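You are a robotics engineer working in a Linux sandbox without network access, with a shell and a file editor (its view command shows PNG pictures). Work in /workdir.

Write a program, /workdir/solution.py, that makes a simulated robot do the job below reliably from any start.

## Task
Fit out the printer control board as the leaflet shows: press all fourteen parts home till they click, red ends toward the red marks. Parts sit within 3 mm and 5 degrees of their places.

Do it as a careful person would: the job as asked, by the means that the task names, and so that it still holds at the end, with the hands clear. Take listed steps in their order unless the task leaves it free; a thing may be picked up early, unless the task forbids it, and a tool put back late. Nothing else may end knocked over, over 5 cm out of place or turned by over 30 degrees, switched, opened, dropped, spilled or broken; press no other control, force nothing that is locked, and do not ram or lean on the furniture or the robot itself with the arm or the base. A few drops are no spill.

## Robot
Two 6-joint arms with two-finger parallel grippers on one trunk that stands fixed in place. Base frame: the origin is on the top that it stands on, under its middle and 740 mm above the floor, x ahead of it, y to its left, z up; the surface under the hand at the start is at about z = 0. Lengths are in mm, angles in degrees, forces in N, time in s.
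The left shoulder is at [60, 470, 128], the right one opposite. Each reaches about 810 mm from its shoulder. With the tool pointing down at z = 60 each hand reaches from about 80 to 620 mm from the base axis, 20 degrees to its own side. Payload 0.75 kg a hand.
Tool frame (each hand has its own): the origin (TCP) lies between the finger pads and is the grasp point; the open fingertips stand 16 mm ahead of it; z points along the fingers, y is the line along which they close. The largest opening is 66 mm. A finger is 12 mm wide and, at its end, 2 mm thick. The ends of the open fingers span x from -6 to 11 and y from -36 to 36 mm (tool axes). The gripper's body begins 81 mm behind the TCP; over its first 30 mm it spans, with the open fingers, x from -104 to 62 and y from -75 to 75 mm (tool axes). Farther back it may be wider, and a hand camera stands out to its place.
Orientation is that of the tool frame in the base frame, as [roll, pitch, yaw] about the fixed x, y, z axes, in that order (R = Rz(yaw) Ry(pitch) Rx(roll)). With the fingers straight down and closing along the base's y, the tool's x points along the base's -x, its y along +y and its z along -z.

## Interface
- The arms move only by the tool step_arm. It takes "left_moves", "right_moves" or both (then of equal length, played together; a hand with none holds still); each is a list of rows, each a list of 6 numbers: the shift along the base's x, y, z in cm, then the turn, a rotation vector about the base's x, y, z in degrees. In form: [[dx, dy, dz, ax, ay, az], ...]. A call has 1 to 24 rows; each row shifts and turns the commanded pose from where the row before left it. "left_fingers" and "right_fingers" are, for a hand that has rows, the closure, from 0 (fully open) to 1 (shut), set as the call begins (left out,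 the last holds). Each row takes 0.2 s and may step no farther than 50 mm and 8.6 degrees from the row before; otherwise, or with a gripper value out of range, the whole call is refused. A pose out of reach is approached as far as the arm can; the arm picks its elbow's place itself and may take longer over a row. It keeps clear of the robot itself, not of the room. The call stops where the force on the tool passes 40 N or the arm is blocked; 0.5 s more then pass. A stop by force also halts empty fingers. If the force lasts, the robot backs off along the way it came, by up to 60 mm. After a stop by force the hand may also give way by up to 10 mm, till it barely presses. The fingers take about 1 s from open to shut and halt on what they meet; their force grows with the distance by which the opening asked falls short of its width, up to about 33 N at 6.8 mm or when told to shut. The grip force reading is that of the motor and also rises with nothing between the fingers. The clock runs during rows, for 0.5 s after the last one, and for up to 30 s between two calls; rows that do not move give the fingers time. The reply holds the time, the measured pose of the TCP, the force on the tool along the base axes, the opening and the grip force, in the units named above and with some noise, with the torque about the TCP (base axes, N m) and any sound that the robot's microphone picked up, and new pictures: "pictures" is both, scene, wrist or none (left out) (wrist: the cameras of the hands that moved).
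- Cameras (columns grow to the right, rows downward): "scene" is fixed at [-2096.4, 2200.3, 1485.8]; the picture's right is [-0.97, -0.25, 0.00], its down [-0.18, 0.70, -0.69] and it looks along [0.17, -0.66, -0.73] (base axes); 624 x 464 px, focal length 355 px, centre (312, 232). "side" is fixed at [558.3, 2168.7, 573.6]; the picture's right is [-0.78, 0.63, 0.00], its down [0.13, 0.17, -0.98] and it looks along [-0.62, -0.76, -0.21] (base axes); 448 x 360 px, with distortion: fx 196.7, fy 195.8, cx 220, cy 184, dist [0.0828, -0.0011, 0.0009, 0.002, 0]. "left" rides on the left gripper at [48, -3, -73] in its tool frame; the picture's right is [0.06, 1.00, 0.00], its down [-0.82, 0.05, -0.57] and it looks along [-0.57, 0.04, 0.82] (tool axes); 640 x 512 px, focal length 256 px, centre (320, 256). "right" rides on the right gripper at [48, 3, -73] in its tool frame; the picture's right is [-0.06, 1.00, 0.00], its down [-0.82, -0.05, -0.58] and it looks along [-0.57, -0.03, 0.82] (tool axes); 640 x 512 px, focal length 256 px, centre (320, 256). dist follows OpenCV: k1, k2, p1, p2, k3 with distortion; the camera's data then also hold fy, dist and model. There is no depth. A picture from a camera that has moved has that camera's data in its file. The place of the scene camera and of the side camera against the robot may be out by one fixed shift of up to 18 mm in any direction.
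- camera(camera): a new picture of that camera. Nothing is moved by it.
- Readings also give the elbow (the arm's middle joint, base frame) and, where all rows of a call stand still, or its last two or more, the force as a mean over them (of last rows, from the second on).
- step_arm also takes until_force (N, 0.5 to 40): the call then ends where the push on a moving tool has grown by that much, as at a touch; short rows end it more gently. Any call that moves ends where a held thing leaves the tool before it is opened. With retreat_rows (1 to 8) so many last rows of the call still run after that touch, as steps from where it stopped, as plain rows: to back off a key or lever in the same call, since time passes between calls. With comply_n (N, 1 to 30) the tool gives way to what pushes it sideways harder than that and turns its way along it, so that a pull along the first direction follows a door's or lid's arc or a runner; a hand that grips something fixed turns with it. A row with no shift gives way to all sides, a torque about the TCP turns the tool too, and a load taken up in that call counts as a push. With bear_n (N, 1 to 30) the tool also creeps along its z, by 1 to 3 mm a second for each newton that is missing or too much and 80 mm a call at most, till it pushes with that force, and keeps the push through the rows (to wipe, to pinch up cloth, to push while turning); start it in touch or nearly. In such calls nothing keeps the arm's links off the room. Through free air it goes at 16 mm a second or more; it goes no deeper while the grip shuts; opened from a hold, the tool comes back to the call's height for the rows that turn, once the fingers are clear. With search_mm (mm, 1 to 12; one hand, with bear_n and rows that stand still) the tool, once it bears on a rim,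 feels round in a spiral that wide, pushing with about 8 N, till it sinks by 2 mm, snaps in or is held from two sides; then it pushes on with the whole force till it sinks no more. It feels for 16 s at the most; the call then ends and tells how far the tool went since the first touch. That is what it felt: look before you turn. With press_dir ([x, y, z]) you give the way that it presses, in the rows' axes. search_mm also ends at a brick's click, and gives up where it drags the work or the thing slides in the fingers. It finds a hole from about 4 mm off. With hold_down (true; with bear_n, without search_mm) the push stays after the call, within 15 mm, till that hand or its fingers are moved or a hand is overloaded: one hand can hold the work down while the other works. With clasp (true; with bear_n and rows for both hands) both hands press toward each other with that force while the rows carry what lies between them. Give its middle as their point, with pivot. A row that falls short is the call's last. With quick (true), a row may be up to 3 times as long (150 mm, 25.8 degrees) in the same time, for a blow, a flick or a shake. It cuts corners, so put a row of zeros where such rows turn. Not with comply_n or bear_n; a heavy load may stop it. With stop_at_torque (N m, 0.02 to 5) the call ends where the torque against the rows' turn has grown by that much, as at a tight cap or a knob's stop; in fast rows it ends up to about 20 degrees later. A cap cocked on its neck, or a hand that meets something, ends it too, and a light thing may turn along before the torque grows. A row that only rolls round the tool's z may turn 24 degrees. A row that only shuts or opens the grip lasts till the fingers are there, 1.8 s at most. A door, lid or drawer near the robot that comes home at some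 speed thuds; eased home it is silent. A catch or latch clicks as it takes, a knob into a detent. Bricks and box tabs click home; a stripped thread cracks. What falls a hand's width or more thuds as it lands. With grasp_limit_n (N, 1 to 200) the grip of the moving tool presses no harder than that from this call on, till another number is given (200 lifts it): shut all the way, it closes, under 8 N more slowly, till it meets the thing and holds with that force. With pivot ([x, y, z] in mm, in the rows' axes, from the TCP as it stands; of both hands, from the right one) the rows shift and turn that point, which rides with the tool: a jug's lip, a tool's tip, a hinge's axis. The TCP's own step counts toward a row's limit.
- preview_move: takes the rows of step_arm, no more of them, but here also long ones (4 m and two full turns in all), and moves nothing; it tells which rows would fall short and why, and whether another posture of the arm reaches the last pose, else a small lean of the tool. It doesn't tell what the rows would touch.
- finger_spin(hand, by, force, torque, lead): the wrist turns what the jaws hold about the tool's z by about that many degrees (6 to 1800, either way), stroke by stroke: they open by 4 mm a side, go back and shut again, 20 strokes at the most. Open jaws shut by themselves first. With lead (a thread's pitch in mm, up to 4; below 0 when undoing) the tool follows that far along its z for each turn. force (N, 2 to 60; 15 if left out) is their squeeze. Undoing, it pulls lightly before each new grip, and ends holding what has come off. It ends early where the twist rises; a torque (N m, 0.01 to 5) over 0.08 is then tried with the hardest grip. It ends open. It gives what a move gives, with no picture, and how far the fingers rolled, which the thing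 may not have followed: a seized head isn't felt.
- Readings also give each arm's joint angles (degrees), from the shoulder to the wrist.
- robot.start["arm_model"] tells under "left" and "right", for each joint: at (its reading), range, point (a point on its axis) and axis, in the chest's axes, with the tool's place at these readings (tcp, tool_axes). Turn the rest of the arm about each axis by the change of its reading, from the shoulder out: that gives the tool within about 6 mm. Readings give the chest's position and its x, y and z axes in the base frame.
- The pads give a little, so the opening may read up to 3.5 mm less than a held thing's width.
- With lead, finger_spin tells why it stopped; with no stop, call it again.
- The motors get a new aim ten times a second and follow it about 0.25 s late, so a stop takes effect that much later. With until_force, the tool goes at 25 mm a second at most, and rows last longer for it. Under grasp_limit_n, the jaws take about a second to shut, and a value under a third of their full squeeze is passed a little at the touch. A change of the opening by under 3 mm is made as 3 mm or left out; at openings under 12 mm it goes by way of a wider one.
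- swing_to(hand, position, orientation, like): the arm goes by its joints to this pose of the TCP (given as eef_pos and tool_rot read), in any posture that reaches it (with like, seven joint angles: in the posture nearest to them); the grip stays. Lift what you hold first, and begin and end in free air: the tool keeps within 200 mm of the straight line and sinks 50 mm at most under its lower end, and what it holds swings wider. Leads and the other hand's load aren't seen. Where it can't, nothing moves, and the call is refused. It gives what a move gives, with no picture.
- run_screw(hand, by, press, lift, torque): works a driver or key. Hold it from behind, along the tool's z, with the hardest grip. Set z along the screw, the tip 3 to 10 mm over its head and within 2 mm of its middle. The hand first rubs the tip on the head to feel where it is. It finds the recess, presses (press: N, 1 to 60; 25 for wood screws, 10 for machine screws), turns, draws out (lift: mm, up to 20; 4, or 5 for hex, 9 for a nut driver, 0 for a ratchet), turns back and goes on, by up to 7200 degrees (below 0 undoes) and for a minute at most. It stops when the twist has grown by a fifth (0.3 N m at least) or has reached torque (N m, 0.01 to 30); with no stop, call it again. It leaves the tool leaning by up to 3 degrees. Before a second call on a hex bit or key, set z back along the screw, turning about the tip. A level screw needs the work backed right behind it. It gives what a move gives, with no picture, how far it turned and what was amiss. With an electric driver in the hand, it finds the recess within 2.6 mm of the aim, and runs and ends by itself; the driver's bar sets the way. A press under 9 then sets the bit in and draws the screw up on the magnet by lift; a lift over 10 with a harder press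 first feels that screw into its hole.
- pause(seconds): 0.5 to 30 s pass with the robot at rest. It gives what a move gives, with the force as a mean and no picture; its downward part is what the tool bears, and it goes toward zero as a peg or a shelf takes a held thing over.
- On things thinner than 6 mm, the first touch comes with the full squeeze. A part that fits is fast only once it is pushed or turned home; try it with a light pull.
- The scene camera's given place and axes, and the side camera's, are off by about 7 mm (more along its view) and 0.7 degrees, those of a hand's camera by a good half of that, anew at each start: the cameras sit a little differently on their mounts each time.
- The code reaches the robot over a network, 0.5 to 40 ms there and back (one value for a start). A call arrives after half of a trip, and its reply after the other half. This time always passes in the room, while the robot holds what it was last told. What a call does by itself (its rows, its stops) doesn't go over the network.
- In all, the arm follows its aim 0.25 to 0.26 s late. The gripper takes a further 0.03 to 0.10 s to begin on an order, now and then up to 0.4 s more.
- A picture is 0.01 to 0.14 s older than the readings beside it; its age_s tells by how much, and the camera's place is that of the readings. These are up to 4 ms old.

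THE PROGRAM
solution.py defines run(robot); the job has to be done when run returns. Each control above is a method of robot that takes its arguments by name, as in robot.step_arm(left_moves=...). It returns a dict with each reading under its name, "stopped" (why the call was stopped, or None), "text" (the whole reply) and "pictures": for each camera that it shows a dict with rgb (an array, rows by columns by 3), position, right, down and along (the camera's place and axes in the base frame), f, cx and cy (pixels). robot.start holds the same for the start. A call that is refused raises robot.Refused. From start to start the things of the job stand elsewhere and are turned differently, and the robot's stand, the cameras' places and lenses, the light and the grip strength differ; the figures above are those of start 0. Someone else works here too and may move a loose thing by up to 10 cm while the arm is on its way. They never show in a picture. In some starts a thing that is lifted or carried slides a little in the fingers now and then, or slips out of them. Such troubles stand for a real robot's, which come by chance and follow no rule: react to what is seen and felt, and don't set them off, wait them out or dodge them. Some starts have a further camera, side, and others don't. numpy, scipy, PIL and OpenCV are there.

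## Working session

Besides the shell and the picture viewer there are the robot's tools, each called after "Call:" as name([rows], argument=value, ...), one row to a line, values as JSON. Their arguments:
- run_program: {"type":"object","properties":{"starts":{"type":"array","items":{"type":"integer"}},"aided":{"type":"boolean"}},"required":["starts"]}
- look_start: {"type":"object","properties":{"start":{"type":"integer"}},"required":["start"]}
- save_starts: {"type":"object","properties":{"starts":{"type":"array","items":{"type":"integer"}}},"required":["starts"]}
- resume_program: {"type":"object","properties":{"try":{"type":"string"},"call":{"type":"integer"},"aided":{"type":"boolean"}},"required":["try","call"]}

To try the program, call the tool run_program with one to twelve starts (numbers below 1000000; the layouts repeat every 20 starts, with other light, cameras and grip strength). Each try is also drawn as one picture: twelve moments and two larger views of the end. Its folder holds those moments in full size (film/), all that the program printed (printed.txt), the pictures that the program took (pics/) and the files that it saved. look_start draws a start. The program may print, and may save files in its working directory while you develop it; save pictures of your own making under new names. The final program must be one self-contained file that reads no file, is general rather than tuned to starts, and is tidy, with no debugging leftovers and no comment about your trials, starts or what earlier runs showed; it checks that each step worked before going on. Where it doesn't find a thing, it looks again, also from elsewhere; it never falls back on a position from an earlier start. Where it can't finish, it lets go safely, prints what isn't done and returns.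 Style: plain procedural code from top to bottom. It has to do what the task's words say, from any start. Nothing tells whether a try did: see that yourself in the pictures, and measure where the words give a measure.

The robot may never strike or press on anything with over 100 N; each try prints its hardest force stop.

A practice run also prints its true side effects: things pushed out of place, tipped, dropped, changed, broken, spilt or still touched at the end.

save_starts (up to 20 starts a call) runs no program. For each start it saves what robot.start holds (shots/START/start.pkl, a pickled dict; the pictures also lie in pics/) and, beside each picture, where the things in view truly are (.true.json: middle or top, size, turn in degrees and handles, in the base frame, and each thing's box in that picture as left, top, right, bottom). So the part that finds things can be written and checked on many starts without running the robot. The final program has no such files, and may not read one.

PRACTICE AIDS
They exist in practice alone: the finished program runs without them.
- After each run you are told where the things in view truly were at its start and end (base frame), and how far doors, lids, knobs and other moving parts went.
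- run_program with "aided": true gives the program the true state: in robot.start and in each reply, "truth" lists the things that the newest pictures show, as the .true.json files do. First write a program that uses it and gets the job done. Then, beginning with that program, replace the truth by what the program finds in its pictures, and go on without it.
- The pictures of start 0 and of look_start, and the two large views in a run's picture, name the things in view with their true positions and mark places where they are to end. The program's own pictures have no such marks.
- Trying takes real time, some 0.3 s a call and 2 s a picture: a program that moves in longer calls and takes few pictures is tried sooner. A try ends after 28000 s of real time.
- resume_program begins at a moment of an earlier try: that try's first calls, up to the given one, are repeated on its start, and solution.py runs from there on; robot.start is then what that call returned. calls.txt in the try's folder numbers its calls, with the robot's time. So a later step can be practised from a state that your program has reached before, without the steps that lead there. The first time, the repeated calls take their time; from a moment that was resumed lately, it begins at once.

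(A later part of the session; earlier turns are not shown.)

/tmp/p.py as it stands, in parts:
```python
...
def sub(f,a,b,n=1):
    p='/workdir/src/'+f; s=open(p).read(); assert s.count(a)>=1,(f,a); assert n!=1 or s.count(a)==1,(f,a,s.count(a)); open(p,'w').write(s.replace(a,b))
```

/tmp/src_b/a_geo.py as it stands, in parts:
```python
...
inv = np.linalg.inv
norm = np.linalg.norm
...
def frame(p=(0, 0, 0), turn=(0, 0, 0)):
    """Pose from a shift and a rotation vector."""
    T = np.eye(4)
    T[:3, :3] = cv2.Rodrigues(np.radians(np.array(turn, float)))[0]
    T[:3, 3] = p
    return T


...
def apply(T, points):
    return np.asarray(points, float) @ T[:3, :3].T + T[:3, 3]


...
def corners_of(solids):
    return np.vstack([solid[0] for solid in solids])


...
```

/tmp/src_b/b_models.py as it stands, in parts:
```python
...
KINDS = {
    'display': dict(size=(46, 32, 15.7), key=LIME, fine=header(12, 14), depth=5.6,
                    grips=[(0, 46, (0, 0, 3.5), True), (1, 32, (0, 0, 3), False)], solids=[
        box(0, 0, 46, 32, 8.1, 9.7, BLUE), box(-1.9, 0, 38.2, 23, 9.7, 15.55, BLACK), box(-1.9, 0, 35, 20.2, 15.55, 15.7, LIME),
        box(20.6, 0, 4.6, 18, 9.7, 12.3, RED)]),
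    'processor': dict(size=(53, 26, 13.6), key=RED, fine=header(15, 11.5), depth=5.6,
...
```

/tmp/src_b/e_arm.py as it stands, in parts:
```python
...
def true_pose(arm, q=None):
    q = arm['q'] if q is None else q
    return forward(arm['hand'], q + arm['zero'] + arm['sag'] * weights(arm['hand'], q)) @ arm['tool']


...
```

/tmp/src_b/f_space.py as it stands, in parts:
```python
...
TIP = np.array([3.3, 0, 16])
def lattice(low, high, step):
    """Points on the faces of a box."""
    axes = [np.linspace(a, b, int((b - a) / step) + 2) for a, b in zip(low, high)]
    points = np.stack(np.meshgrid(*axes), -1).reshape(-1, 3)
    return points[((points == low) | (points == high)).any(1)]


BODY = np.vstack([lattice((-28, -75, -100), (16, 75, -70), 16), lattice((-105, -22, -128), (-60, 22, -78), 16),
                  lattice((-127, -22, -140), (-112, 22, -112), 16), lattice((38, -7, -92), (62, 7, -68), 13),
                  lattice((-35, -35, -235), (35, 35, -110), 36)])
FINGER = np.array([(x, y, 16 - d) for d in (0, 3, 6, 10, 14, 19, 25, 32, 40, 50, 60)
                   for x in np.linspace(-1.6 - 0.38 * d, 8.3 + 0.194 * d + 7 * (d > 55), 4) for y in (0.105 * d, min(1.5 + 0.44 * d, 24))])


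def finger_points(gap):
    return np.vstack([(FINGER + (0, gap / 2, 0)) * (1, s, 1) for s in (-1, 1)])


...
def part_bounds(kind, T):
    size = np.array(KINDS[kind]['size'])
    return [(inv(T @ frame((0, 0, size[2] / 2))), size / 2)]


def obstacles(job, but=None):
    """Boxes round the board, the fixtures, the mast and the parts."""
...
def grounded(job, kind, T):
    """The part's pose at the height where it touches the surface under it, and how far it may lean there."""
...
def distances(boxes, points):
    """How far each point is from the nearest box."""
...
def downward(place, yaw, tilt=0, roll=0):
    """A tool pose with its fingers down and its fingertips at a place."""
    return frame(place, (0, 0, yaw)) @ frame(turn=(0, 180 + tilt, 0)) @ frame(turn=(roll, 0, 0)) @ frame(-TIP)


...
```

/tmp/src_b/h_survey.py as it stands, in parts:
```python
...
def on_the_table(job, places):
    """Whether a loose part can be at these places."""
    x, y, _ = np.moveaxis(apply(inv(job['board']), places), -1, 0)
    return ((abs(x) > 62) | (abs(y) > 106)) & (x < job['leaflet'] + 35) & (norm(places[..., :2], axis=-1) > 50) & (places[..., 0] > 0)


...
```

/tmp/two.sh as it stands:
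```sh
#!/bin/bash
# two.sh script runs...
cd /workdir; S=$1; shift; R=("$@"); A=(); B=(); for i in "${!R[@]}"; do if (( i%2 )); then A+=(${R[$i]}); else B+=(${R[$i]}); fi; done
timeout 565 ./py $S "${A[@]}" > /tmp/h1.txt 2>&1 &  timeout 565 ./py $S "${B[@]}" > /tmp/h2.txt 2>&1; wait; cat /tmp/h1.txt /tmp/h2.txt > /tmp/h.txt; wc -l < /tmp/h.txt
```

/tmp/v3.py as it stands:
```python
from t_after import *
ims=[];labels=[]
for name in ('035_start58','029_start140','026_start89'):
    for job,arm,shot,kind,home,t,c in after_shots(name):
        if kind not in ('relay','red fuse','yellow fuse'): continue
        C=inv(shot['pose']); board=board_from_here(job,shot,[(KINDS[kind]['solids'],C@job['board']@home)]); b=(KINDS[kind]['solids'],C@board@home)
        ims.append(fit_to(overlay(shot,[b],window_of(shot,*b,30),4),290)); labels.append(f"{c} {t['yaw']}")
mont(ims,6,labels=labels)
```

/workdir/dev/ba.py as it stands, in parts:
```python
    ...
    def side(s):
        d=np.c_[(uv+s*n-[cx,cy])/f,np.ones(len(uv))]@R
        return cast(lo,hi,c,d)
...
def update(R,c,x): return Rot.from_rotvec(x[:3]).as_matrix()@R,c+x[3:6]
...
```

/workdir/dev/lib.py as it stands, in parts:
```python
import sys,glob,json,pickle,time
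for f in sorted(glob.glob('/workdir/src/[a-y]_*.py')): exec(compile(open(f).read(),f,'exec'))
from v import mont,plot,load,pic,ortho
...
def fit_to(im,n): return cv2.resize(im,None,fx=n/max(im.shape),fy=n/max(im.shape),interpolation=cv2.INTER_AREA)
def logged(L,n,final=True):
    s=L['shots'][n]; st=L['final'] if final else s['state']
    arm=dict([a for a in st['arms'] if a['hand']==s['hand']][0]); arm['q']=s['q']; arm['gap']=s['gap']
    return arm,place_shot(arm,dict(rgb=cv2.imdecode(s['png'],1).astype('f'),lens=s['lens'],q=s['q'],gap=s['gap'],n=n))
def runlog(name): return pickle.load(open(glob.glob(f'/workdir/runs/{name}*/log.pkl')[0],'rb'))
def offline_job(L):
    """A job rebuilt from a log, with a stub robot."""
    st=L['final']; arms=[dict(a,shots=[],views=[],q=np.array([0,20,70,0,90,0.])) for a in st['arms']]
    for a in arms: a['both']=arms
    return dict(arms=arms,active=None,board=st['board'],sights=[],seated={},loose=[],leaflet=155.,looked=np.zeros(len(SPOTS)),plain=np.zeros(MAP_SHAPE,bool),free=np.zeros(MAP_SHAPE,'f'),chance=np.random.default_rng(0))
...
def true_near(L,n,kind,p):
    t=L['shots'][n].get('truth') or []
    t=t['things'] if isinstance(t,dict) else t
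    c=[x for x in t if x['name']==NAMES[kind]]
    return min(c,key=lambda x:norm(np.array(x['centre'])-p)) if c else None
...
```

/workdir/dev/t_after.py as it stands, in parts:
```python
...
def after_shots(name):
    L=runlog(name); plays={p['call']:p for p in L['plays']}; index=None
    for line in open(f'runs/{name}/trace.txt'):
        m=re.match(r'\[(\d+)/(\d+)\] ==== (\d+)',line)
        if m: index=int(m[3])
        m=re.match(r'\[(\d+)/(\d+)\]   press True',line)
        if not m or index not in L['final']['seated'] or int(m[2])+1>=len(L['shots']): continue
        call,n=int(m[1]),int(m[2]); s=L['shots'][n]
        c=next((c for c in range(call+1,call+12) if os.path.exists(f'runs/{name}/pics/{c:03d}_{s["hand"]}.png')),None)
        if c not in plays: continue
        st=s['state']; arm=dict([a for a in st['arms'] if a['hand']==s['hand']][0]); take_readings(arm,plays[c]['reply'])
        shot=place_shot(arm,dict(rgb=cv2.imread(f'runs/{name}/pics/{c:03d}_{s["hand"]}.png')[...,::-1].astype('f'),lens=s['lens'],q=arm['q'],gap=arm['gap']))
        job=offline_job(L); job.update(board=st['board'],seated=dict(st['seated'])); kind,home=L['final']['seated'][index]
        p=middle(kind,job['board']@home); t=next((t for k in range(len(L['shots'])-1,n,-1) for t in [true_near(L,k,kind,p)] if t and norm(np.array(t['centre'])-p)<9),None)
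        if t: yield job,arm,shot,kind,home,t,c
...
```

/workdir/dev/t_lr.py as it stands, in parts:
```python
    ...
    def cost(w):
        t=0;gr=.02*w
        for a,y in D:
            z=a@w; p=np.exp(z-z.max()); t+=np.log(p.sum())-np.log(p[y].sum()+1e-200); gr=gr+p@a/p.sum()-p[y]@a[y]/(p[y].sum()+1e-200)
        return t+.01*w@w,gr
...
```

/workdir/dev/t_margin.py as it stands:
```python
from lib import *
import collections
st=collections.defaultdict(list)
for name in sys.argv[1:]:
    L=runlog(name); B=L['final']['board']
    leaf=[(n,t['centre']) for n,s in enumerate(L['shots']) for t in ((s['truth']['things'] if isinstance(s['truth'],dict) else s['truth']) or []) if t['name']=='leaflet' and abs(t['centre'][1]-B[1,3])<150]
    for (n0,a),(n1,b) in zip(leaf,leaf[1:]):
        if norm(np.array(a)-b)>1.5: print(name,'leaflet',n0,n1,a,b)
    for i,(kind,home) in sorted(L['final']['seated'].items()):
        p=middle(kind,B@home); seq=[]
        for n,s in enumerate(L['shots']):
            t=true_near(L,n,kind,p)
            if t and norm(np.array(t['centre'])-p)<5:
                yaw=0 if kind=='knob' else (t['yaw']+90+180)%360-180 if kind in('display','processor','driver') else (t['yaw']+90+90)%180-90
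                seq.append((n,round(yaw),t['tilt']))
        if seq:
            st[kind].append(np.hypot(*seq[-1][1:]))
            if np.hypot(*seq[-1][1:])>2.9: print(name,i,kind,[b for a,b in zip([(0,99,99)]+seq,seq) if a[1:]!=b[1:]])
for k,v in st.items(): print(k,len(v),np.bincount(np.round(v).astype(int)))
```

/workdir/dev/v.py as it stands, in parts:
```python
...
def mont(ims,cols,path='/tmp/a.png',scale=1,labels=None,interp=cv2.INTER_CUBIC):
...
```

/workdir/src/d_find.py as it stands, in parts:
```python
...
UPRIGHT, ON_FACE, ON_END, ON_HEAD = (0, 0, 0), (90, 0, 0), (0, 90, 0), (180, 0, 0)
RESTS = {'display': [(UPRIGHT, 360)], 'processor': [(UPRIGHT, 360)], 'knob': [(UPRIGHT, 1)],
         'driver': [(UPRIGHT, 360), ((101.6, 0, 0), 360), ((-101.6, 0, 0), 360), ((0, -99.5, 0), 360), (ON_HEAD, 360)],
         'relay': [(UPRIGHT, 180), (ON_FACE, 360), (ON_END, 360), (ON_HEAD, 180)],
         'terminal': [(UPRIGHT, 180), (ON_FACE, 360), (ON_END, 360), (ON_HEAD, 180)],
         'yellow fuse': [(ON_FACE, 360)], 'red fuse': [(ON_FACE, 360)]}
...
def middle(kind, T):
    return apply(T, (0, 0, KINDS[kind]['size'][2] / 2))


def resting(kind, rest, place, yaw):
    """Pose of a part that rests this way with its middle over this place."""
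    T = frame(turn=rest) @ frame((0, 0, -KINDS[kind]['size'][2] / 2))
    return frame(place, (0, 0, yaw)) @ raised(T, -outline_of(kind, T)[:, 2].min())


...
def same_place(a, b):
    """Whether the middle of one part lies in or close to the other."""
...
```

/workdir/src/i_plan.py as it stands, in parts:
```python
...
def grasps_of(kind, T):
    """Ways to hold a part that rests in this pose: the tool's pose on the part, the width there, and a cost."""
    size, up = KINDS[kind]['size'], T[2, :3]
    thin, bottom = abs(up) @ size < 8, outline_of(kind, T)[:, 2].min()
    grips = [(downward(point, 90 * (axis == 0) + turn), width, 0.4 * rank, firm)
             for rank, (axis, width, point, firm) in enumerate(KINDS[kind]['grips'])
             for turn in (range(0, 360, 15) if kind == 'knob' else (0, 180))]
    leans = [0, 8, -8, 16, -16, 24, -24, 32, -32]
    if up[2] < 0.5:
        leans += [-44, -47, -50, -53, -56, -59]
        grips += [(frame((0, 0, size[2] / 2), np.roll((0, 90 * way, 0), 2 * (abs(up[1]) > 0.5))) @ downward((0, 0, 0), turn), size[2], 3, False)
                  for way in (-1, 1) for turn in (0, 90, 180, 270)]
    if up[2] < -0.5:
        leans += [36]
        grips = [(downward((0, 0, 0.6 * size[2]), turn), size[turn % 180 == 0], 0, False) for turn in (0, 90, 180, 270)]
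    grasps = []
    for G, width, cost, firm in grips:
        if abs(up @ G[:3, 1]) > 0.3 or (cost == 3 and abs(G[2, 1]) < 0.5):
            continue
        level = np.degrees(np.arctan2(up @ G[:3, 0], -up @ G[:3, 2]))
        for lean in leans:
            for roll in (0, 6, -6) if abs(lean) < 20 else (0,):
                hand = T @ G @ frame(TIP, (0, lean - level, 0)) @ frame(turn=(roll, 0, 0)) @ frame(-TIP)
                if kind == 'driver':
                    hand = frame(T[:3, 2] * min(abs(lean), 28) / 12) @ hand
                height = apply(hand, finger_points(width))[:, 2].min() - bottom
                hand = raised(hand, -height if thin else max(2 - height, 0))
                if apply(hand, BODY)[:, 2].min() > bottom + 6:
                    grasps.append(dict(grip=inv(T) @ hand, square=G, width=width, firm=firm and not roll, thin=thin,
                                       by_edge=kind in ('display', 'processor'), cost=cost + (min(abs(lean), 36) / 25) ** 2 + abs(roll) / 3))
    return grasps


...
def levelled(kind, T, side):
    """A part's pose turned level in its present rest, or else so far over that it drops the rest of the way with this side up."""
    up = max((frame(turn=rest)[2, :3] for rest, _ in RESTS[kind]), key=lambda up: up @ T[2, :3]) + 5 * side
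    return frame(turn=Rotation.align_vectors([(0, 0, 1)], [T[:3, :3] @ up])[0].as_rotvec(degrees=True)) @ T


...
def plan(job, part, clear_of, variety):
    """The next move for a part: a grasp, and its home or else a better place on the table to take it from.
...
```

View /tmp/a.png

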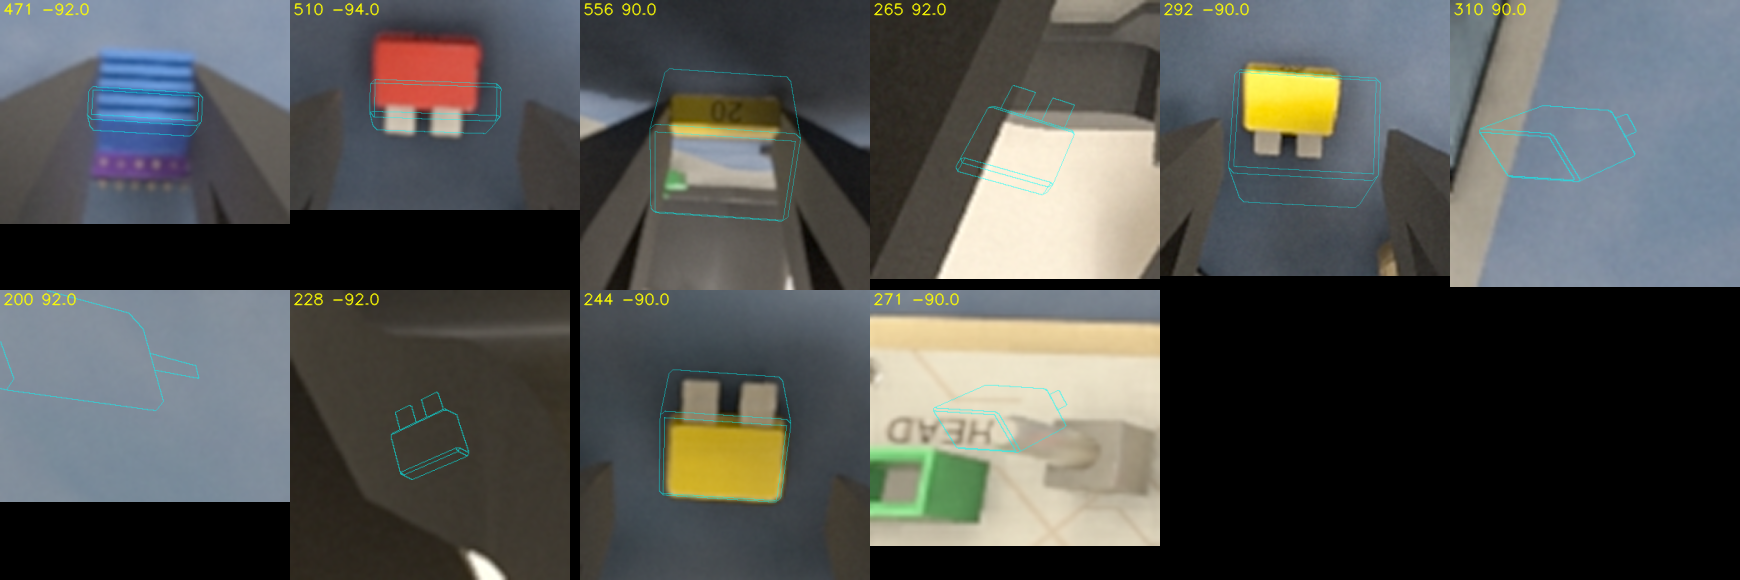

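```bash
cd /workdir && python3 - <<'E'
s=open('dev/t_after.py').read()
s=s.replace("; index=None\n","""; index=None
    files=sorted([f for f in glob.glob(f'runs/{name}/pics/*.png') if not os.path.basename(f).startswith('000')],key=lambda f:int(os.path.basename(f).split('_')[0]))
    asked=[p['call'] for p in L['plays'] if p['args']['pictures']=='wrist']
    if len(files)!=len(asked): print('#',name,len(files),len(asked)); return
    files=dict(zip(asked,files))
""")
s=s.replace("""if os.path.exists(f'runs/{name}/pics/{c:03d}_{s["hand"]}.png')),None)""","if c in files),None)").replace("""cv2.imread(f'runs/{name}/pics/{c:03d}_{s["hand"]}.png')""","cv2.imread(files[c])")
open('dev/t_after.py','w').write(s)
E
./py /tmp/v3.py; /tmp/two.sh dev/t_after.py $(ls -d runs/0{25,26,27,29,30,31,32,34,35}_* | xargs -n1 basename); grep '#' /tmp/h.txt | head -3; grep -v '#' /tmp/h.txt | sort -k7 -n -r | head -10; echo; grep -v '#' /tmp/h.txt | awk '$4>1.5||$4<-1.5' ; awk '!/#/{s[$3]+=$7*$7;n[$3]++}END{for(k in s)print k,n[k],sqrt(s[k]/n[k])}' /tmp/h.txt
```

```text
151
035_start58 511 fuse -4 -0.3 err 3.7 edges 0.67 sd 1.9 tilt 1 0.5
025_start85 262 relay -1 0.7 err 1.7 edges 0.53 sd 1.3 tilt 1 0.3
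025_start85 220 fuse 1 -0.2 err 1.2 edges 0.71 sd 1.6 tilt 2 0.9
025_start80 202 fuse 2 0.8 err 1.2 edges 0.78 sd 1.9 tilt 1 0.2
035_start58 471 fuse -2 -0.9 err 1.1 edges 0.82 sd 3.2 tilt 0 0.5
034_start12 541 relay 0 1.1 err 1.1 edges 0.50 sd 1.3 tilt 0 0.7
030_start156 274 relay 0 1.1 err 1.1 edges 0.38 sd 1.2 tilt 1 0.9
035_start47 513 relay 0 -1.0 err 1.0 edges 0.46 sd 1.7 tilt 1 1.0
029_start133 216 fuse -1 0.0 err 1.0 edges 0.67 sd 4.0 tilt 1 0.2
025_start88 202 fuse 3 2.0 err 1.0 edges 0.86 sd 2.4 tilt 1 0.7

025_start83 222 fuse -2 -2.0 err 0.0 edges 0.61 sd 1.8 tilt 0 0.4
029_start140 262 fuse 2 1.4 err 0.6 edges 0.68 sd 2.6 tilt 0 0.7
035_start58 471 fuse -2 -0.9 err 1.1 edges 0.82 sd 3.2 tilt 0 0.5
035_start58 511 fuse -4 -0.3 err 3.7 edges 0.67 sd 1.9 tilt 1 0.5
025_start80 202 fuse 2 0.8 err 1.2 edges 0.78 sd 1.9 tilt 1 0.2
025_start88 202 fuse 3 2.0 err 1.0 edges 0.86 sd 2.4 tilt 1 0.7
026_start89 197 fuse 2 1.6 err 0.4 edges 0.87 sd 3.7 tilt 2 0.8
026_start89 226 fuse -2 -1.3 err 0.7 edges 0.70 sd 5.0 tilt 1 1.3
027_start93 289 relay 2 1.1 err 0.9 edges 0.31 sd 1.9 tilt 2 1.1
relay 76 0.525657
fuse 75 0.667133
```

View /tmp/a.png

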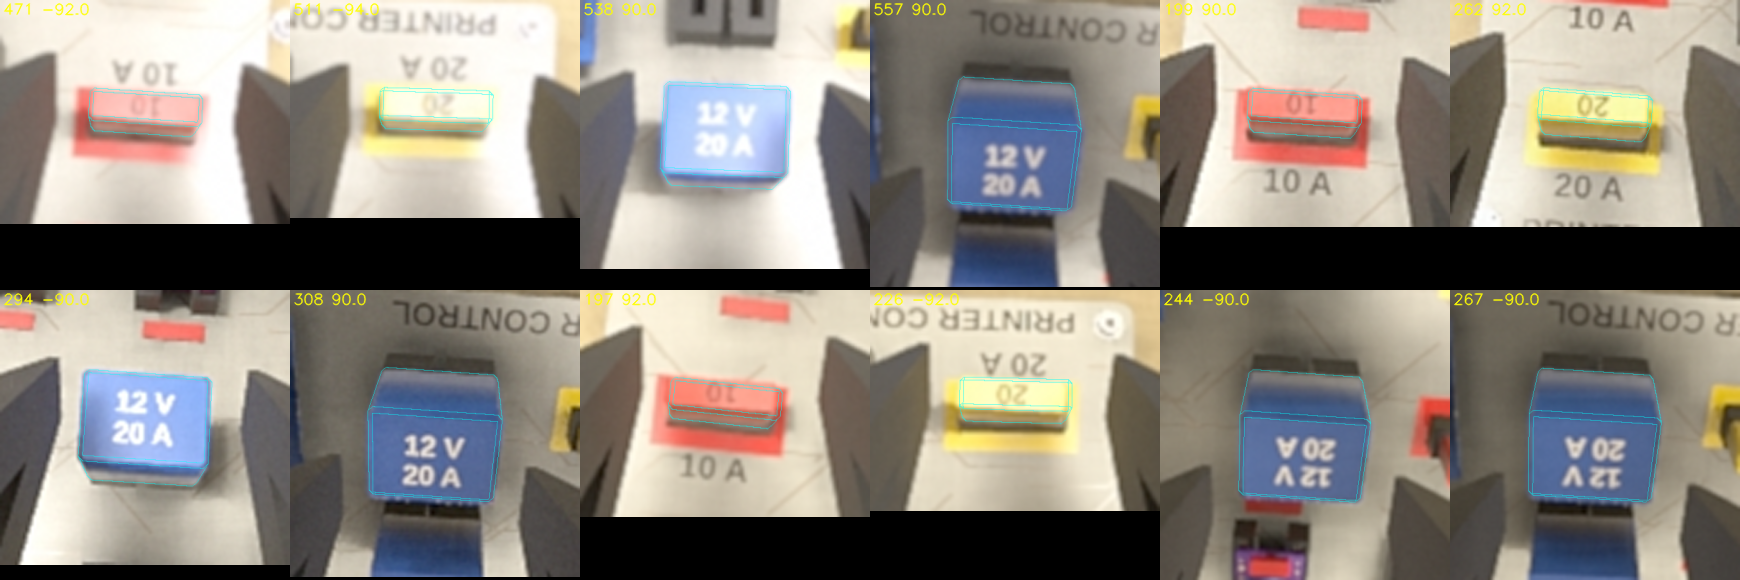

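```bash
cd /workdir && ./py dev/t_margin.py 035_start58 | head -5; sed -n '/==== 8/,/==== 10/p' runs/035_start58/trace.txt | cut -c1-170; cat > /tmp/v4.py <<'E'
from t_after import *
for name in sys.argv[1:]:
    L=runlog(name); B=L['final']['board']; marks=[(int(m[1]),int(m[2])) for l in open(f'runs/{name}/trace.txt') for m in [re.match(r'\[\d+/(\d+)\] ==== (\d+)',l)] if m]
    for i,(kind,home) in sorted(L['final']['seated'].items()):
        if 'fuse' not in kind: continue
        p=middle(kind,B@home); seq=[]
        for n,s in enumerate(L['shots']):
            t=true_near(L,n,kind,p)
            if t and norm(np.array(t['centre'])-p)<7: seq.append((n,[k for a,k in marks if a<n][-1],round((t['yaw']+45)%90-45),t['tilt']))
        ch=[b for a,b in zip([(0,0,99,99)]+seq,seq) if a[2:]!=b[2:]]
        if len(ch)>1: print(name,kind,ch)
E
./py /tmp/v4.py $(ls -d runs/0{25,26,27,29,30,31,32,34,35}_* | xargs -n1 basename)
```

```text
035_start58 7 yellow fuse [(196, -1, 0), (201, -4, 1)]
display 1 [0 1]
processor 1 [0 1]
driver 4 [4]
red fuse 1 [0 0 1]
[511/171] ==== 8 relay
[513/173] examine left relay H [ 90.8 -29.   14.7] t11.7 -> relay H [ 91.7 -29.6  14.1] t10.6
[513/173] pick left w 22 gap 37 tilt 53 cost 12.7 [180.   90.   11.6] tip [-0.  0. 18.]
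[518/175]   held fit 0.64 [] [ 0.1  0.2 -0. ]   tip [ 0.   0.5 18.1] gap 20.8
[520/176]   held fit 0.64 match 0.36  [0.3 0.1 0. ]   tip [ 0.   0.5 17.9] gap 20.8
[526/178] examine left relay L [180.   90.   11.6] t20.0 -> relay L [181.8  88.8   9.5] t12.9
[526/178] pick left w 22 gap 37 tilt 50 cost 3.3 home tip [ 0. -0. 16.]
[529/180]   held fit 0.74 [] [ 0.   0.1 -0.2]   tip [-0.1 -0.5 16.9] gap 20.8
[531/181]   held fit 0.77 match 0.70 turn 2 0.72 [ 0.4  0.3 -0.1]   tip [-0.  -0.  16.9] gap 20.8
[536/181]   press True 3 [ 0.3 -0.3  8.6  0.1 -0.4 -0.3] [ 0.5 -0.   0.3 -0.  -1.3 -0.2] 20.8 [-2.9  2.9 -0.4]
[538/181] ==== 9 relay
[541/183] examine left relay [400.8 106.6  15.5] t11.6 -> relay [401.5 106.4  16.4] t13.0
[541/183] pick left w 22 gap 37 tilt 1 cost 0.2 home tip [-0.  0. 16.]
[547/185]   held fit 0.00 [] [0. 0. 0.]   tip [ 0.   0.2 14.2] gap 20.8
[548/186]   held fit 0.44 match 0.96  [ 0.4 -0.2  0. ]   tip [ 0.   0.6 14. ] gap 20.8
[550/187]   held fit 0.56 match 0.79  [ 0.1 -0.2  0. ]   tip [-0.1  0.8 13.8] gap 20.8
[553/187]   press True 3 [ 0.2  0.5  8.1  0.2 -0.1 -0.1] [ 0.5 -0.4  0.6  0.9 -2.   0.4] 20.8 [-3.5  5.6 -2.3]
[555/187]   straight relay [ 0.5 -0.4  0.6  0.9 -2.   0.4] [ 0.5 -0.4  0.6  0.8 -2.   0.2] [ 1.5 -2.3 -0.3]
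[557/187] ==== 10 knob
035_start58 yellow fuse [(196, 11, -1, 0), (201, 11, -4, 1)]
```

```bash
cd /workdir && sed -n '/==== 11/,/==== 12/p' runs/035_start58/trace.txt | cut -c1-170; cat > /tmp/v5.py <<'E'
from lib import *
L=runlog('035_start58'); job=offline_job(L); st=L['shots'][196]['state']; job.update(board=st['board'],seated=st['seated'])
kind,home=L['final']['seated'][7]; b=part_bounds(kind,job['board']@home); boxes=(np.array([x[0] for x in b]),np.array([x[1] for x in b]))
for m in L['moves']:
    if L['shots'][196]['call']<m['call']<=L['shots'][201]['call']:
        arm=[a for a in job['arms'] if a['hand']==m['hand']][0]; best=(99,)
        for q in list(m['path'])+[m['q']]:
            T=true_pose(arm,q); pts=np.vstack([finger_points(30),BODY]); d=distances(boxes,apply(T,pts))
            if d.min()<best[0]: best=(round(d.min(),1),pts[d.argmin()])
        print(m['call'],m['hand'],best,apply(true_pose(arm,m['q']),TIP),m['F'])
ims=[fit_to(logged(L,n,False)[1]['rgb'].astype('u1'),440) for n in range(195,203)]
mont(ims,4,labels=list(range(195,203)))
E
./py /tmp/v5.py
```

```text
[570/192] ==== 11 terminal
[572/194] examine left terminal H [224.9 163.7  13. ] t12.4 -> terminal H [224.3 163.6  13.4] t12.2
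[572/194] pick left w 17 gap 32 tilt 36 cost 11.4 [180. 120.  10.] tip [ 0.   0.  14.7]
[577/196]   held fit 0.78 [] [ 0.   0.5 -0.1]   tip [ 0.1  0.6 13.8] gap 15.9
[579/197]   held fit 0.79 match 0.61 turn -2 0.64 [-0.4  0.2 -2. ]   tip [ 0.1  0.3 13.4] gap 15.9
[587/199] examine left terminal L [180. 120.  10.] t20.0 -> terminal L [178.5 119.    7.8] t13.4
[587/199] pick left w 17 gap 32 tilt 53 cost 4.7 home tip [ 0.  0. 14.]
[595/201]   held fit 0.72 [] [-0.2 -0.1  0. ]   tip [ 0.1 -0.1 14.6] gap 15.9
[597/202]   held fit 0.85 match 0.53  [0.2 0.3 0. ]   tip [ 0.   0.2 14.7] gap 15.9
[605/202]     [] stopped in row 6 (left hand): the force on the tool passed its limit at 40 N (the readings are from after the stop); the commanded pose is now the measur
[605/202]   press False 3 [ 0.  -0.5  5.   0.  -0.3 -0.1] [-0.3 -0.5 -0.1 -0.5 -0.3 -0.1] 15.9 [-0.7 -0.6  2.8]
[607/202]   press True 0 [-0.3 -0.5 -0.1 -0.5 -0.3 -0.1] [-0.  -0.7 -1.4 -2.2  0.9  0.2] 15.9 [-2.8 12.6 -1.8]
[609/202] ==== 12 terminal
579 left (np.float64(30.0), array([ -1.6, -15. ,  16. ])) [182.41 119.68  30.95] [-1.1 -2.6  4. ]
580 left (np.float64(30.0), array([ -1.6, -15. ,  16. ])) [182.26 118.43  14.32] [-1.7 -3.5  3.2]
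581 left (np.float64(30.0), array([ -1.6, -15. ,  16. ])) [180.46 121.02  11.69] [ 0.3 -0.3  2.6]
582 left (np.float64(30.0), array([ -1.6, -15. ,  16. ])) [181.97 119.61  10.55] [-0.9 -0.5  7.3]
584 left (np.float64(30.0), array([ -1.6, -15. ,  16. ])) [182.31 119.33  38.78] [ 0.6  1.7 -6.1]
586 left (np.float64(30.0), array([ -1.6, -15. ,  16. ])) [181.35 136.48  61.65] [ 0.6 -1.1  4.7]
587 left (np.float64(30.0), array([ -1.6, -15. ,  16. ])) [164.6  121.46  61.9 ] [ 0.4 -1.9  4.2]
590 left (np.float64(8.0), array([ 26.94,  39.  , -44.  ])) [179.88 118.2   29.24] [ 1.9 -2.2  4.3]
591 left (np.float64(6.3), array([ 26.94,  39.  , -44.  ])) [178.67 118.58   9.29] [ 0.  -2.1  4.3]
592 left (np.float64(7.0), array([ 26.94,  39.  , -44.  ])) [178.47 118.77   7.99] [-0.1 -3.5  5. ]
593 left (np.float64(6.6), array([ 26.94,  39.  , -44.  ])) [180.87 120.94   7.56] [-2.4  1.6  3.6]
594 left (np.float64(6.2), array([ 26.94,  39.  , -44.  ])) [180.44 119.5    8.45] [ 0.7 -2.2  2. ]
```

View /tmp/a.png

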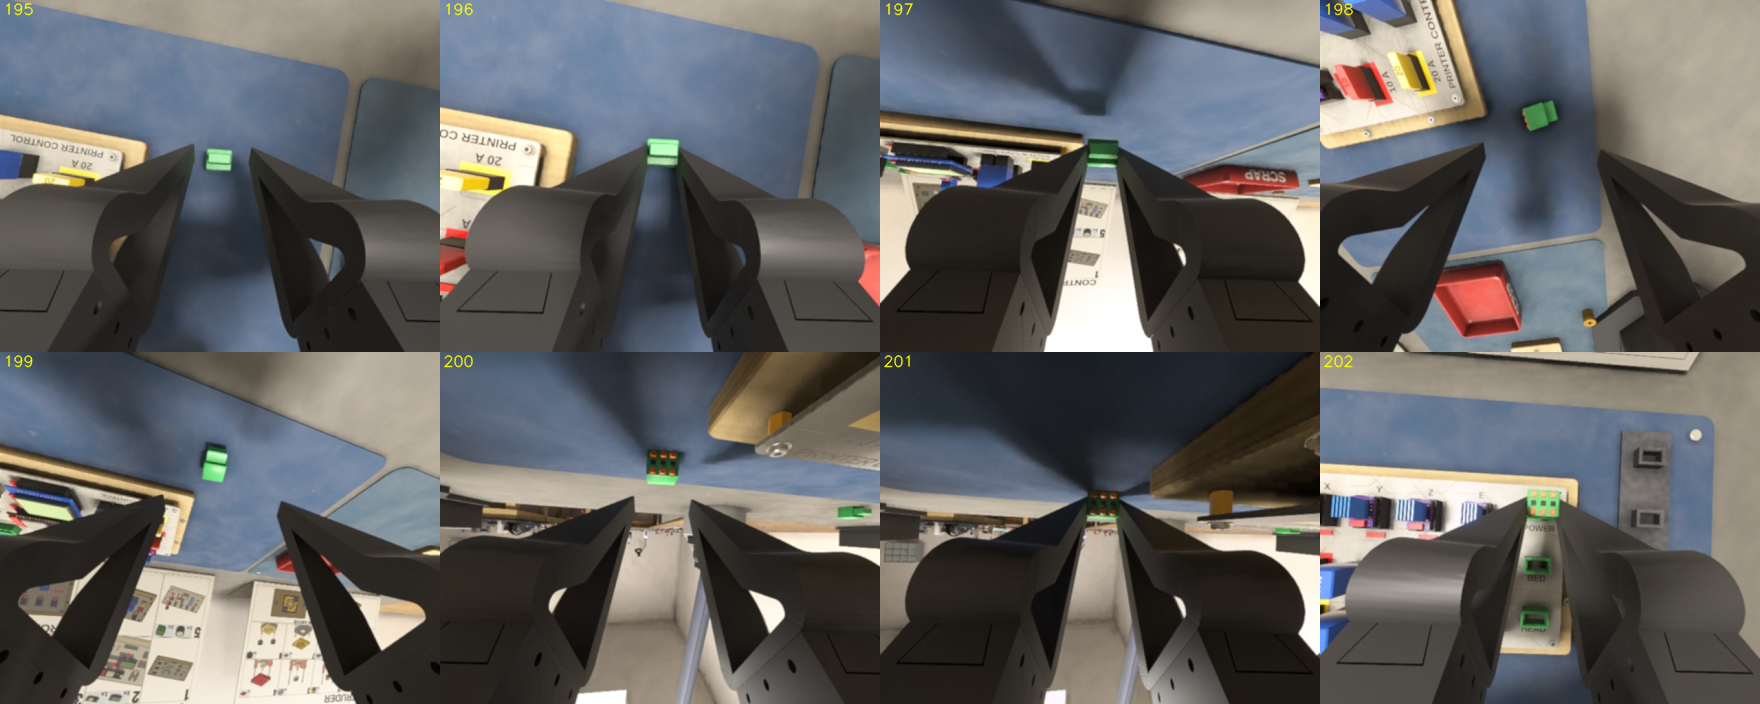

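```bash
cd /workdir && cat > /tmp/v6.py <<'E'
from lib import *
L=runlog('035_start58'); job=offline_job(L); st=L['shots'][196]['state']; job.update(board=st['board'],seated=st['seated'])
kind,home=L['final']['seated'][7]; b=part_bounds(kind,job['board']@home); boxes=(np.array([x[0] for x in b]),np.array([x[1] for x in b]))
arm=job['arms'][0]
for m in L['moves']:
    if 590<=m['call']<=594:
        T=true_pose(arm,m['q']); out=[]
        pts=apply(inv(T)@job['board']@home,corners_of(KINDS[kind]['solids'][:1])); pts=pts[pts[:,0].argsort()][:4]
        for ds in ((60,),(60,74),(60,67,74,81)):
            F=np.array([(x,y+16,16-d) for d in ds for x in np.linspace(-1.6-.38*d,8.3+.194*d+7*(d>55),4) for y in (.105*d,24)]); out.append(round(distances(boxes,apply(T,F)).min(),1))
        print(m['call'],out,pts.round(0).tolist())
E
./py /tmp/v6.py
```

```text
590 [np.float64(8.7), np.float64(8.7), np.float64(8.7)] [[35.0, 59.0, -44.0], [35.0, 59.0, -43.0], [35.0, 60.0, -43.0], [36.0, 42.0, -45.0]]
591 [np.float64(7.1), np.float64(2.8), np.float64(2.0)] [[19.0, 60.0, -56.0], [20.0, 60.0, -55.0], [20.0, 61.0, -56.0], [21.0, 43.0, -58.0]]
592 [np.float64(7.4), np.float64(2.8), np.float64(2.2)] [[19.0, 60.0, -57.0], [19.0, 60.0, -56.0], [19.0, 61.0, -57.0], [20.0, 43.0, -59.0]]
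593 [np.float64(5.9), np.float64(5.7), np.float64(4.3)] [[16.0, 62.0, -55.0], [16.0, 62.0, -54.0], [17.0, 63.0, -55.0], [18.0, 45.0, -57.0]]
594 [np.float64(5.5), np.float64(4.9), np.float64(3.4)] [[17.0, 61.0, -55.0], [17.0, 61.0, -54.0], [17.0, 62.0, -54.0], [18.0, 44.0, -57.0]]
```

```bash
cd /workdir && python3 - <<'E'
import sys; sys.path.insert(0,'/tmp')
from p import sub
sub('f_space.py', """FINGER = np.array([(x, y, 16 - d) for d in (0, 3, 6, 10, 14, 19, 25, 32, 40, 50, 60)
                   for x in np.linspace(-1.6 - 0.38 * d, 8.3 + 0.194 * d + 7 * (d > 55), 4) for y in (0.105 * d, min(1.5 + 0.44 * d, 24))])
""", """FINGER = np.vstack([[(x, y, 16 - d) for d in (0, 3, 6, 10, 14, 19, 25, 32, 40, 50)
                     for x in np.linspace(-1.6 - 0.38 * d, 8.3 + 0.194 * d, 4) for y in (0.105 * d, 1.5 + 0.44 * d)],
                    lattice((-26, 6, -60), (29, 29, -43), 14)])
""")
sub('i_plan.py', """        leans += [-44, -47, -50, -53, -56, -59]
""", """        leans += [36, -44, -47, -50, -53, -56, -59]
""")
sub('i_plan.py', """    if up[2] < -0.5:
        leans += [36]
        grips = [(downward((0, 0, 0.6 * size[2]), turn), size[turn % 180 == 0], 0, False) for turn in (0, 90, 180, 270)]
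""", """    if up[2] < 0.5 and kind == 'driver':
        grips += [(downward((0, 0, 9) - 4 * up, turn), size[turn % 180 == 0], 1, False) for turn in (0, 90, 180, 270)]
""")
sub('i_plan.py', """                if kind == 'driver':
                    hand = frame(T[:3, 2] * min(abs(lean), 28) / 12) @ hand
""", """                if kind == 'driver' and firm:
                    if hand[:3, 2] @ T[:3, 2] > -0.57:
                        continue
                    hand = frame(T[:3, 2] * min(abs(lean), 28) / 12) @ hand
""")
sub('i_plan.py', '''    """Ways to hold a part that rests in this pose: the tool's pose on the part, the width there, and a cost."""
''', '''    """Ways to hold a part that rests in this pose: the tool's pose on the part, the width there, and a cost.
    A driver is held by its heat sink from the top, and by its circuit board from any other side."""
''')
E
cat dev/t_plan4.py
```

```text
from lib import *
from multiprocessing import Pool
cv2.setNumThreads(1)
def one(name):
    L=runlog(name); out=name[4:]
    for s in L['shots']:
        if not s.get('found'): continue
        job=offline_job(L); st=s['state']; part=s['found']
        job.update(board=st['board'],leaflet=st['leaflet'],seated=dict(st['seated']),loose=[p for p in st['loose'] if not same_place(p,part)]+[part],free=L['job']['free'])
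        o=plan(job,part,[],0)
        out+=' NONE' if not o else f" {o['cost']:.1f}"+('' if 'home' in o else 's')
    return out
with Pool(2) as P: print(*P.map(one,sys.argv[1:],1),sep='\n')
```

```bash
cd /workdir && sed -i "s#glob.glob('/workdir/src/\[a-y\]_\*.py')#glob.glob(__import__('os').environ.get('SRC','/workdir/src')+'/[a-y]_*.py')#" dev/lib.py && head -2 dev/lib.py && R=$(ls -d runs/0{25,27,29,31,32}_* | xargs -n1 basename) && time (timeout 280 ./py dev/t_plan4.py $R > /tmp/new.txt; SRC=/tmp/src_b timeout 280 ./py dev/t_plan4.py $R > /tmp/old.txt); python3 - <<'E'
n=0
for a,b in zip(open('/tmp/old.txt'),open('/tmp/new.txt')):
    a,b=a.split(),b.split(); n+=len(a)-1
    d=[(i,x,y) for i,(x,y) in enumerate(zip(a,b)) if x!=y]
    if d: print(a[0],d)
print(n)
E
```

```text
import sys,glob,json,pickle,time
for f in sorted(glob.glob(__import__('os').environ.get('SRC','/workdir/src')+'/[a-y]_*.py')): exec(compile(open(f).read(),f,'exec'))
start84 [(2, '1.6', '2.2'), (10, '7.8s', '7.9s')]
start91 [(8, '4.2', '4.3')]
485
real	5m46.395s
user	10m57.619s
sys	0m2.966s
```

```bash
cd /workdir && cat > dev/t_plan6.py <<'E'
from lib import *
cv2.setNumThreads(1)
for name in sys.argv[1:]:
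    L=runlog(name); rng=np.random.default_rng(len(name)+int(name.split('start')[1]))
    for kind,rest in [('driver',r) for r,_ in RESTS['driver'][1:]]+[('relay',ON_HEAD),('terminal',ON_HEAD)]:
        s=next(s for s in L['shots'] if s.get('found') and s['found']['kind']==kind); st=s['state']
        job=offline_job(L); job.update(board=st['board'],leaflet=st['leaflet'],seated=dict(st['seated']),free=L['job']['free'].copy())
        others=[p for p in st['loose'] if not same_place(p,s['found'])]; job['loose']=others
        while True:
            p=middle(kind,s['found']['pose'])+np.r_[rng.uniform(-70,70,2),0]
            if distances(obstacles(job),p[None])[0]>18 and on_the_table(job,p) and p[0]<520: break
        T=grounded(job,kind,resting(kind,rest,p,rng.uniform(0,360)))[0]; out=[]; t0=time.time()
        for step in range(5):
            part=dict(kind=kind,pose=T,trust=10); job['loose']=others+[part]; o=plan(job,part,[],0)
            out.append('NONE' if not o else f"{o['cost']:.0f}w{o['width']:.0f}"+('' if 'home' in o else 's'))
            if not o or 'home' in o: break
            about=frame(middle(kind,o['place'])); T=grounded(job,kind,about@levelled(kind,o['place'],np.zeros(3))@inv(o['place'])@inv(about)@o['place'])[0]
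        print(name[4:],kind,rest[:2],p[:2].round(),*out,'%.0fs'%(time.time()-t0),flush=True)
E
/tmp/two.sh dev/t_plan6.py $(ls -d runs/0{25,27}_* | xargs -n1 basename); grep -c NONE /tmp/h.txt; grep NONE /tmp/h.txt; awk '{print $2,$3,$4, gsub(/w[0-9]+/,"")}' /tmp/h.txt | sort | uniq -c; head -8 /tmp/h.txt
```

```text
96
1
start87 driver (-101.6, 0) [228. 147.] NONE 3s
      1 driver (-101.6, 0) 0
      6 driver (-101.6, 0) 2
      9 driver (-101.6, 0) 3
     13 driver (0, -99.5) 2
      3 driver (0, -99.5) 3
      6 driver (101.6, 0) 2
     10 driver (101.6, 0) 3
     16 driver (180, 0) 3
      7 relay (180, 0) 2
      3 relay (180, 0) 3
      6 relay (180, 0) 5
      5 terminal (180, 0) 2
      5 terminal (180, 0) 3
      1 terminal (180, 0) 4
      5 terminal (180, 0) 5
start79 driver (101.6, 0) [352. 103.] 12w20s 0w10 3s
start79 driver (-101.6, 0) [358. 105.] 7w20s 6w13s 0w10 8s
start79 driver (0, -99.5) [371. 101.] 10w16s 5w10 2s
start79 driver (180, 0) [317.  52.] 9w20s 6w13s 0w10 7s
start79 relay (180, 0) [ 455. -130.] 18w22s 14w22s 3w22 3s
start79 terminal (180, 0) [ 509. -340.] 14w17s 4w17 1s
start81 driver (101.6, 0) [454. -14.] 7w20s 6w13s 0w10 7s
start81 driver (-101.6, 0) [441.  38.] 7w13s 0w10 3s
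```

```bash
cd /workdir && awk 'gsub(/w[0-9]+/,"&")>=4' /tmp/h.txt
```

```text
start81 terminal (180, 0) [462. 114.] 12w17s 12w17s 12w17s 12w17s 12w17s 5s
start83 relay (180, 0) [169. 188.] 13w22s 13w22s 13w22s 13w22s 13w22s 7s
start89 relay (180, 0) [163. 201.] 13w22s 13w22s 13w22s 13w22s 13w22s 6s
start91 terminal (180, 0) [ 374. -203.] 8w17s 8w17s 8w17s 8w17s 8w17s 13s
start93 relay (180, 0) [435.  75.] 13w22s 13w22s 13w22s 13w22s 13w22s 5s
start93 terminal (180, 0) [ 301. -378.] 11w17s 11w17s 11w17s 3w17 2s
start82 terminal (180, 0) [223.  11.] 13w17s 13w17s 13w17s 13w17s 13w17s 6s
start84 relay (180, 0) [289. 319.] 15w22s 15w22s 14w22s 14w22s 14w22s 4s
start84 terminal (180, 0) [ 146. -121.] 15w17s 13w17s 12w17s 13w17s 12w17s 6s
start86 terminal (180, 0) [ 131. -199.] 12w17s 12w17s 12w17s 12w17s 12w17s 5s
start90 relay (180, 0) [486. -15.] 17w22s 14w22s 14w22s 14w22s 14w22s 4s
start92 relay (180, 0) [366. 249.] 8w22s 8w22s 8w22s 8w22s 8w22s 13s
```

```bash
cd /workdir && python3 - <<'E'
import sys; sys.path.insert(0,'/tmp')
from p import sub
sub('i_plan.py', """    up = max((frame(turn=rest)[2, :3] for rest, _ in RESTS[kind]), key=lambda up: up @ T[2, :3]) + 5 * side
""", """    ups = [frame(turn=way * np.array(rest))[2, :3] for rest, _ in RESTS[kind] for way in (1, -1)]
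    up = max(ups, key=lambda up: up @ T[2, :3]) + 5 * side
""")
E
/tmp/two.sh dev/t_plan6.py $(ls -d runs/0{25,27}_* | xargs -n1 basename); grep NONE /tmp/h.txt; awk '{print $2,$3,$4, gsub(/w[0-9]+/,"")}' /tmp/h.txt | sort | uniq -c; awk 'gsub(/w[0-9]+/,"&")>=4' /tmp/h.txt; ./mk dev/z_log.py dev/zz_flip.py
```

```text
96
start87 driver (-101.6, 0) [228. 147.] NONE 2s
      1 driver (-101.6, 0) 0
      6 driver (-101.6, 0) 2
      9 driver (-101.6, 0) 3
     13 driver (0, -99.5) 2
      3 driver (0, -99.5) 3
      6 driver (101.6, 0) 2
     10 driver (101.6, 0) 3
     16 driver (180, 0) 3
     15 relay (180, 0) 2
      1 relay (180, 0) 3
     14 terminal (180, 0) 2
      2 terminal (180, 0) 3
1905 solution.py
```

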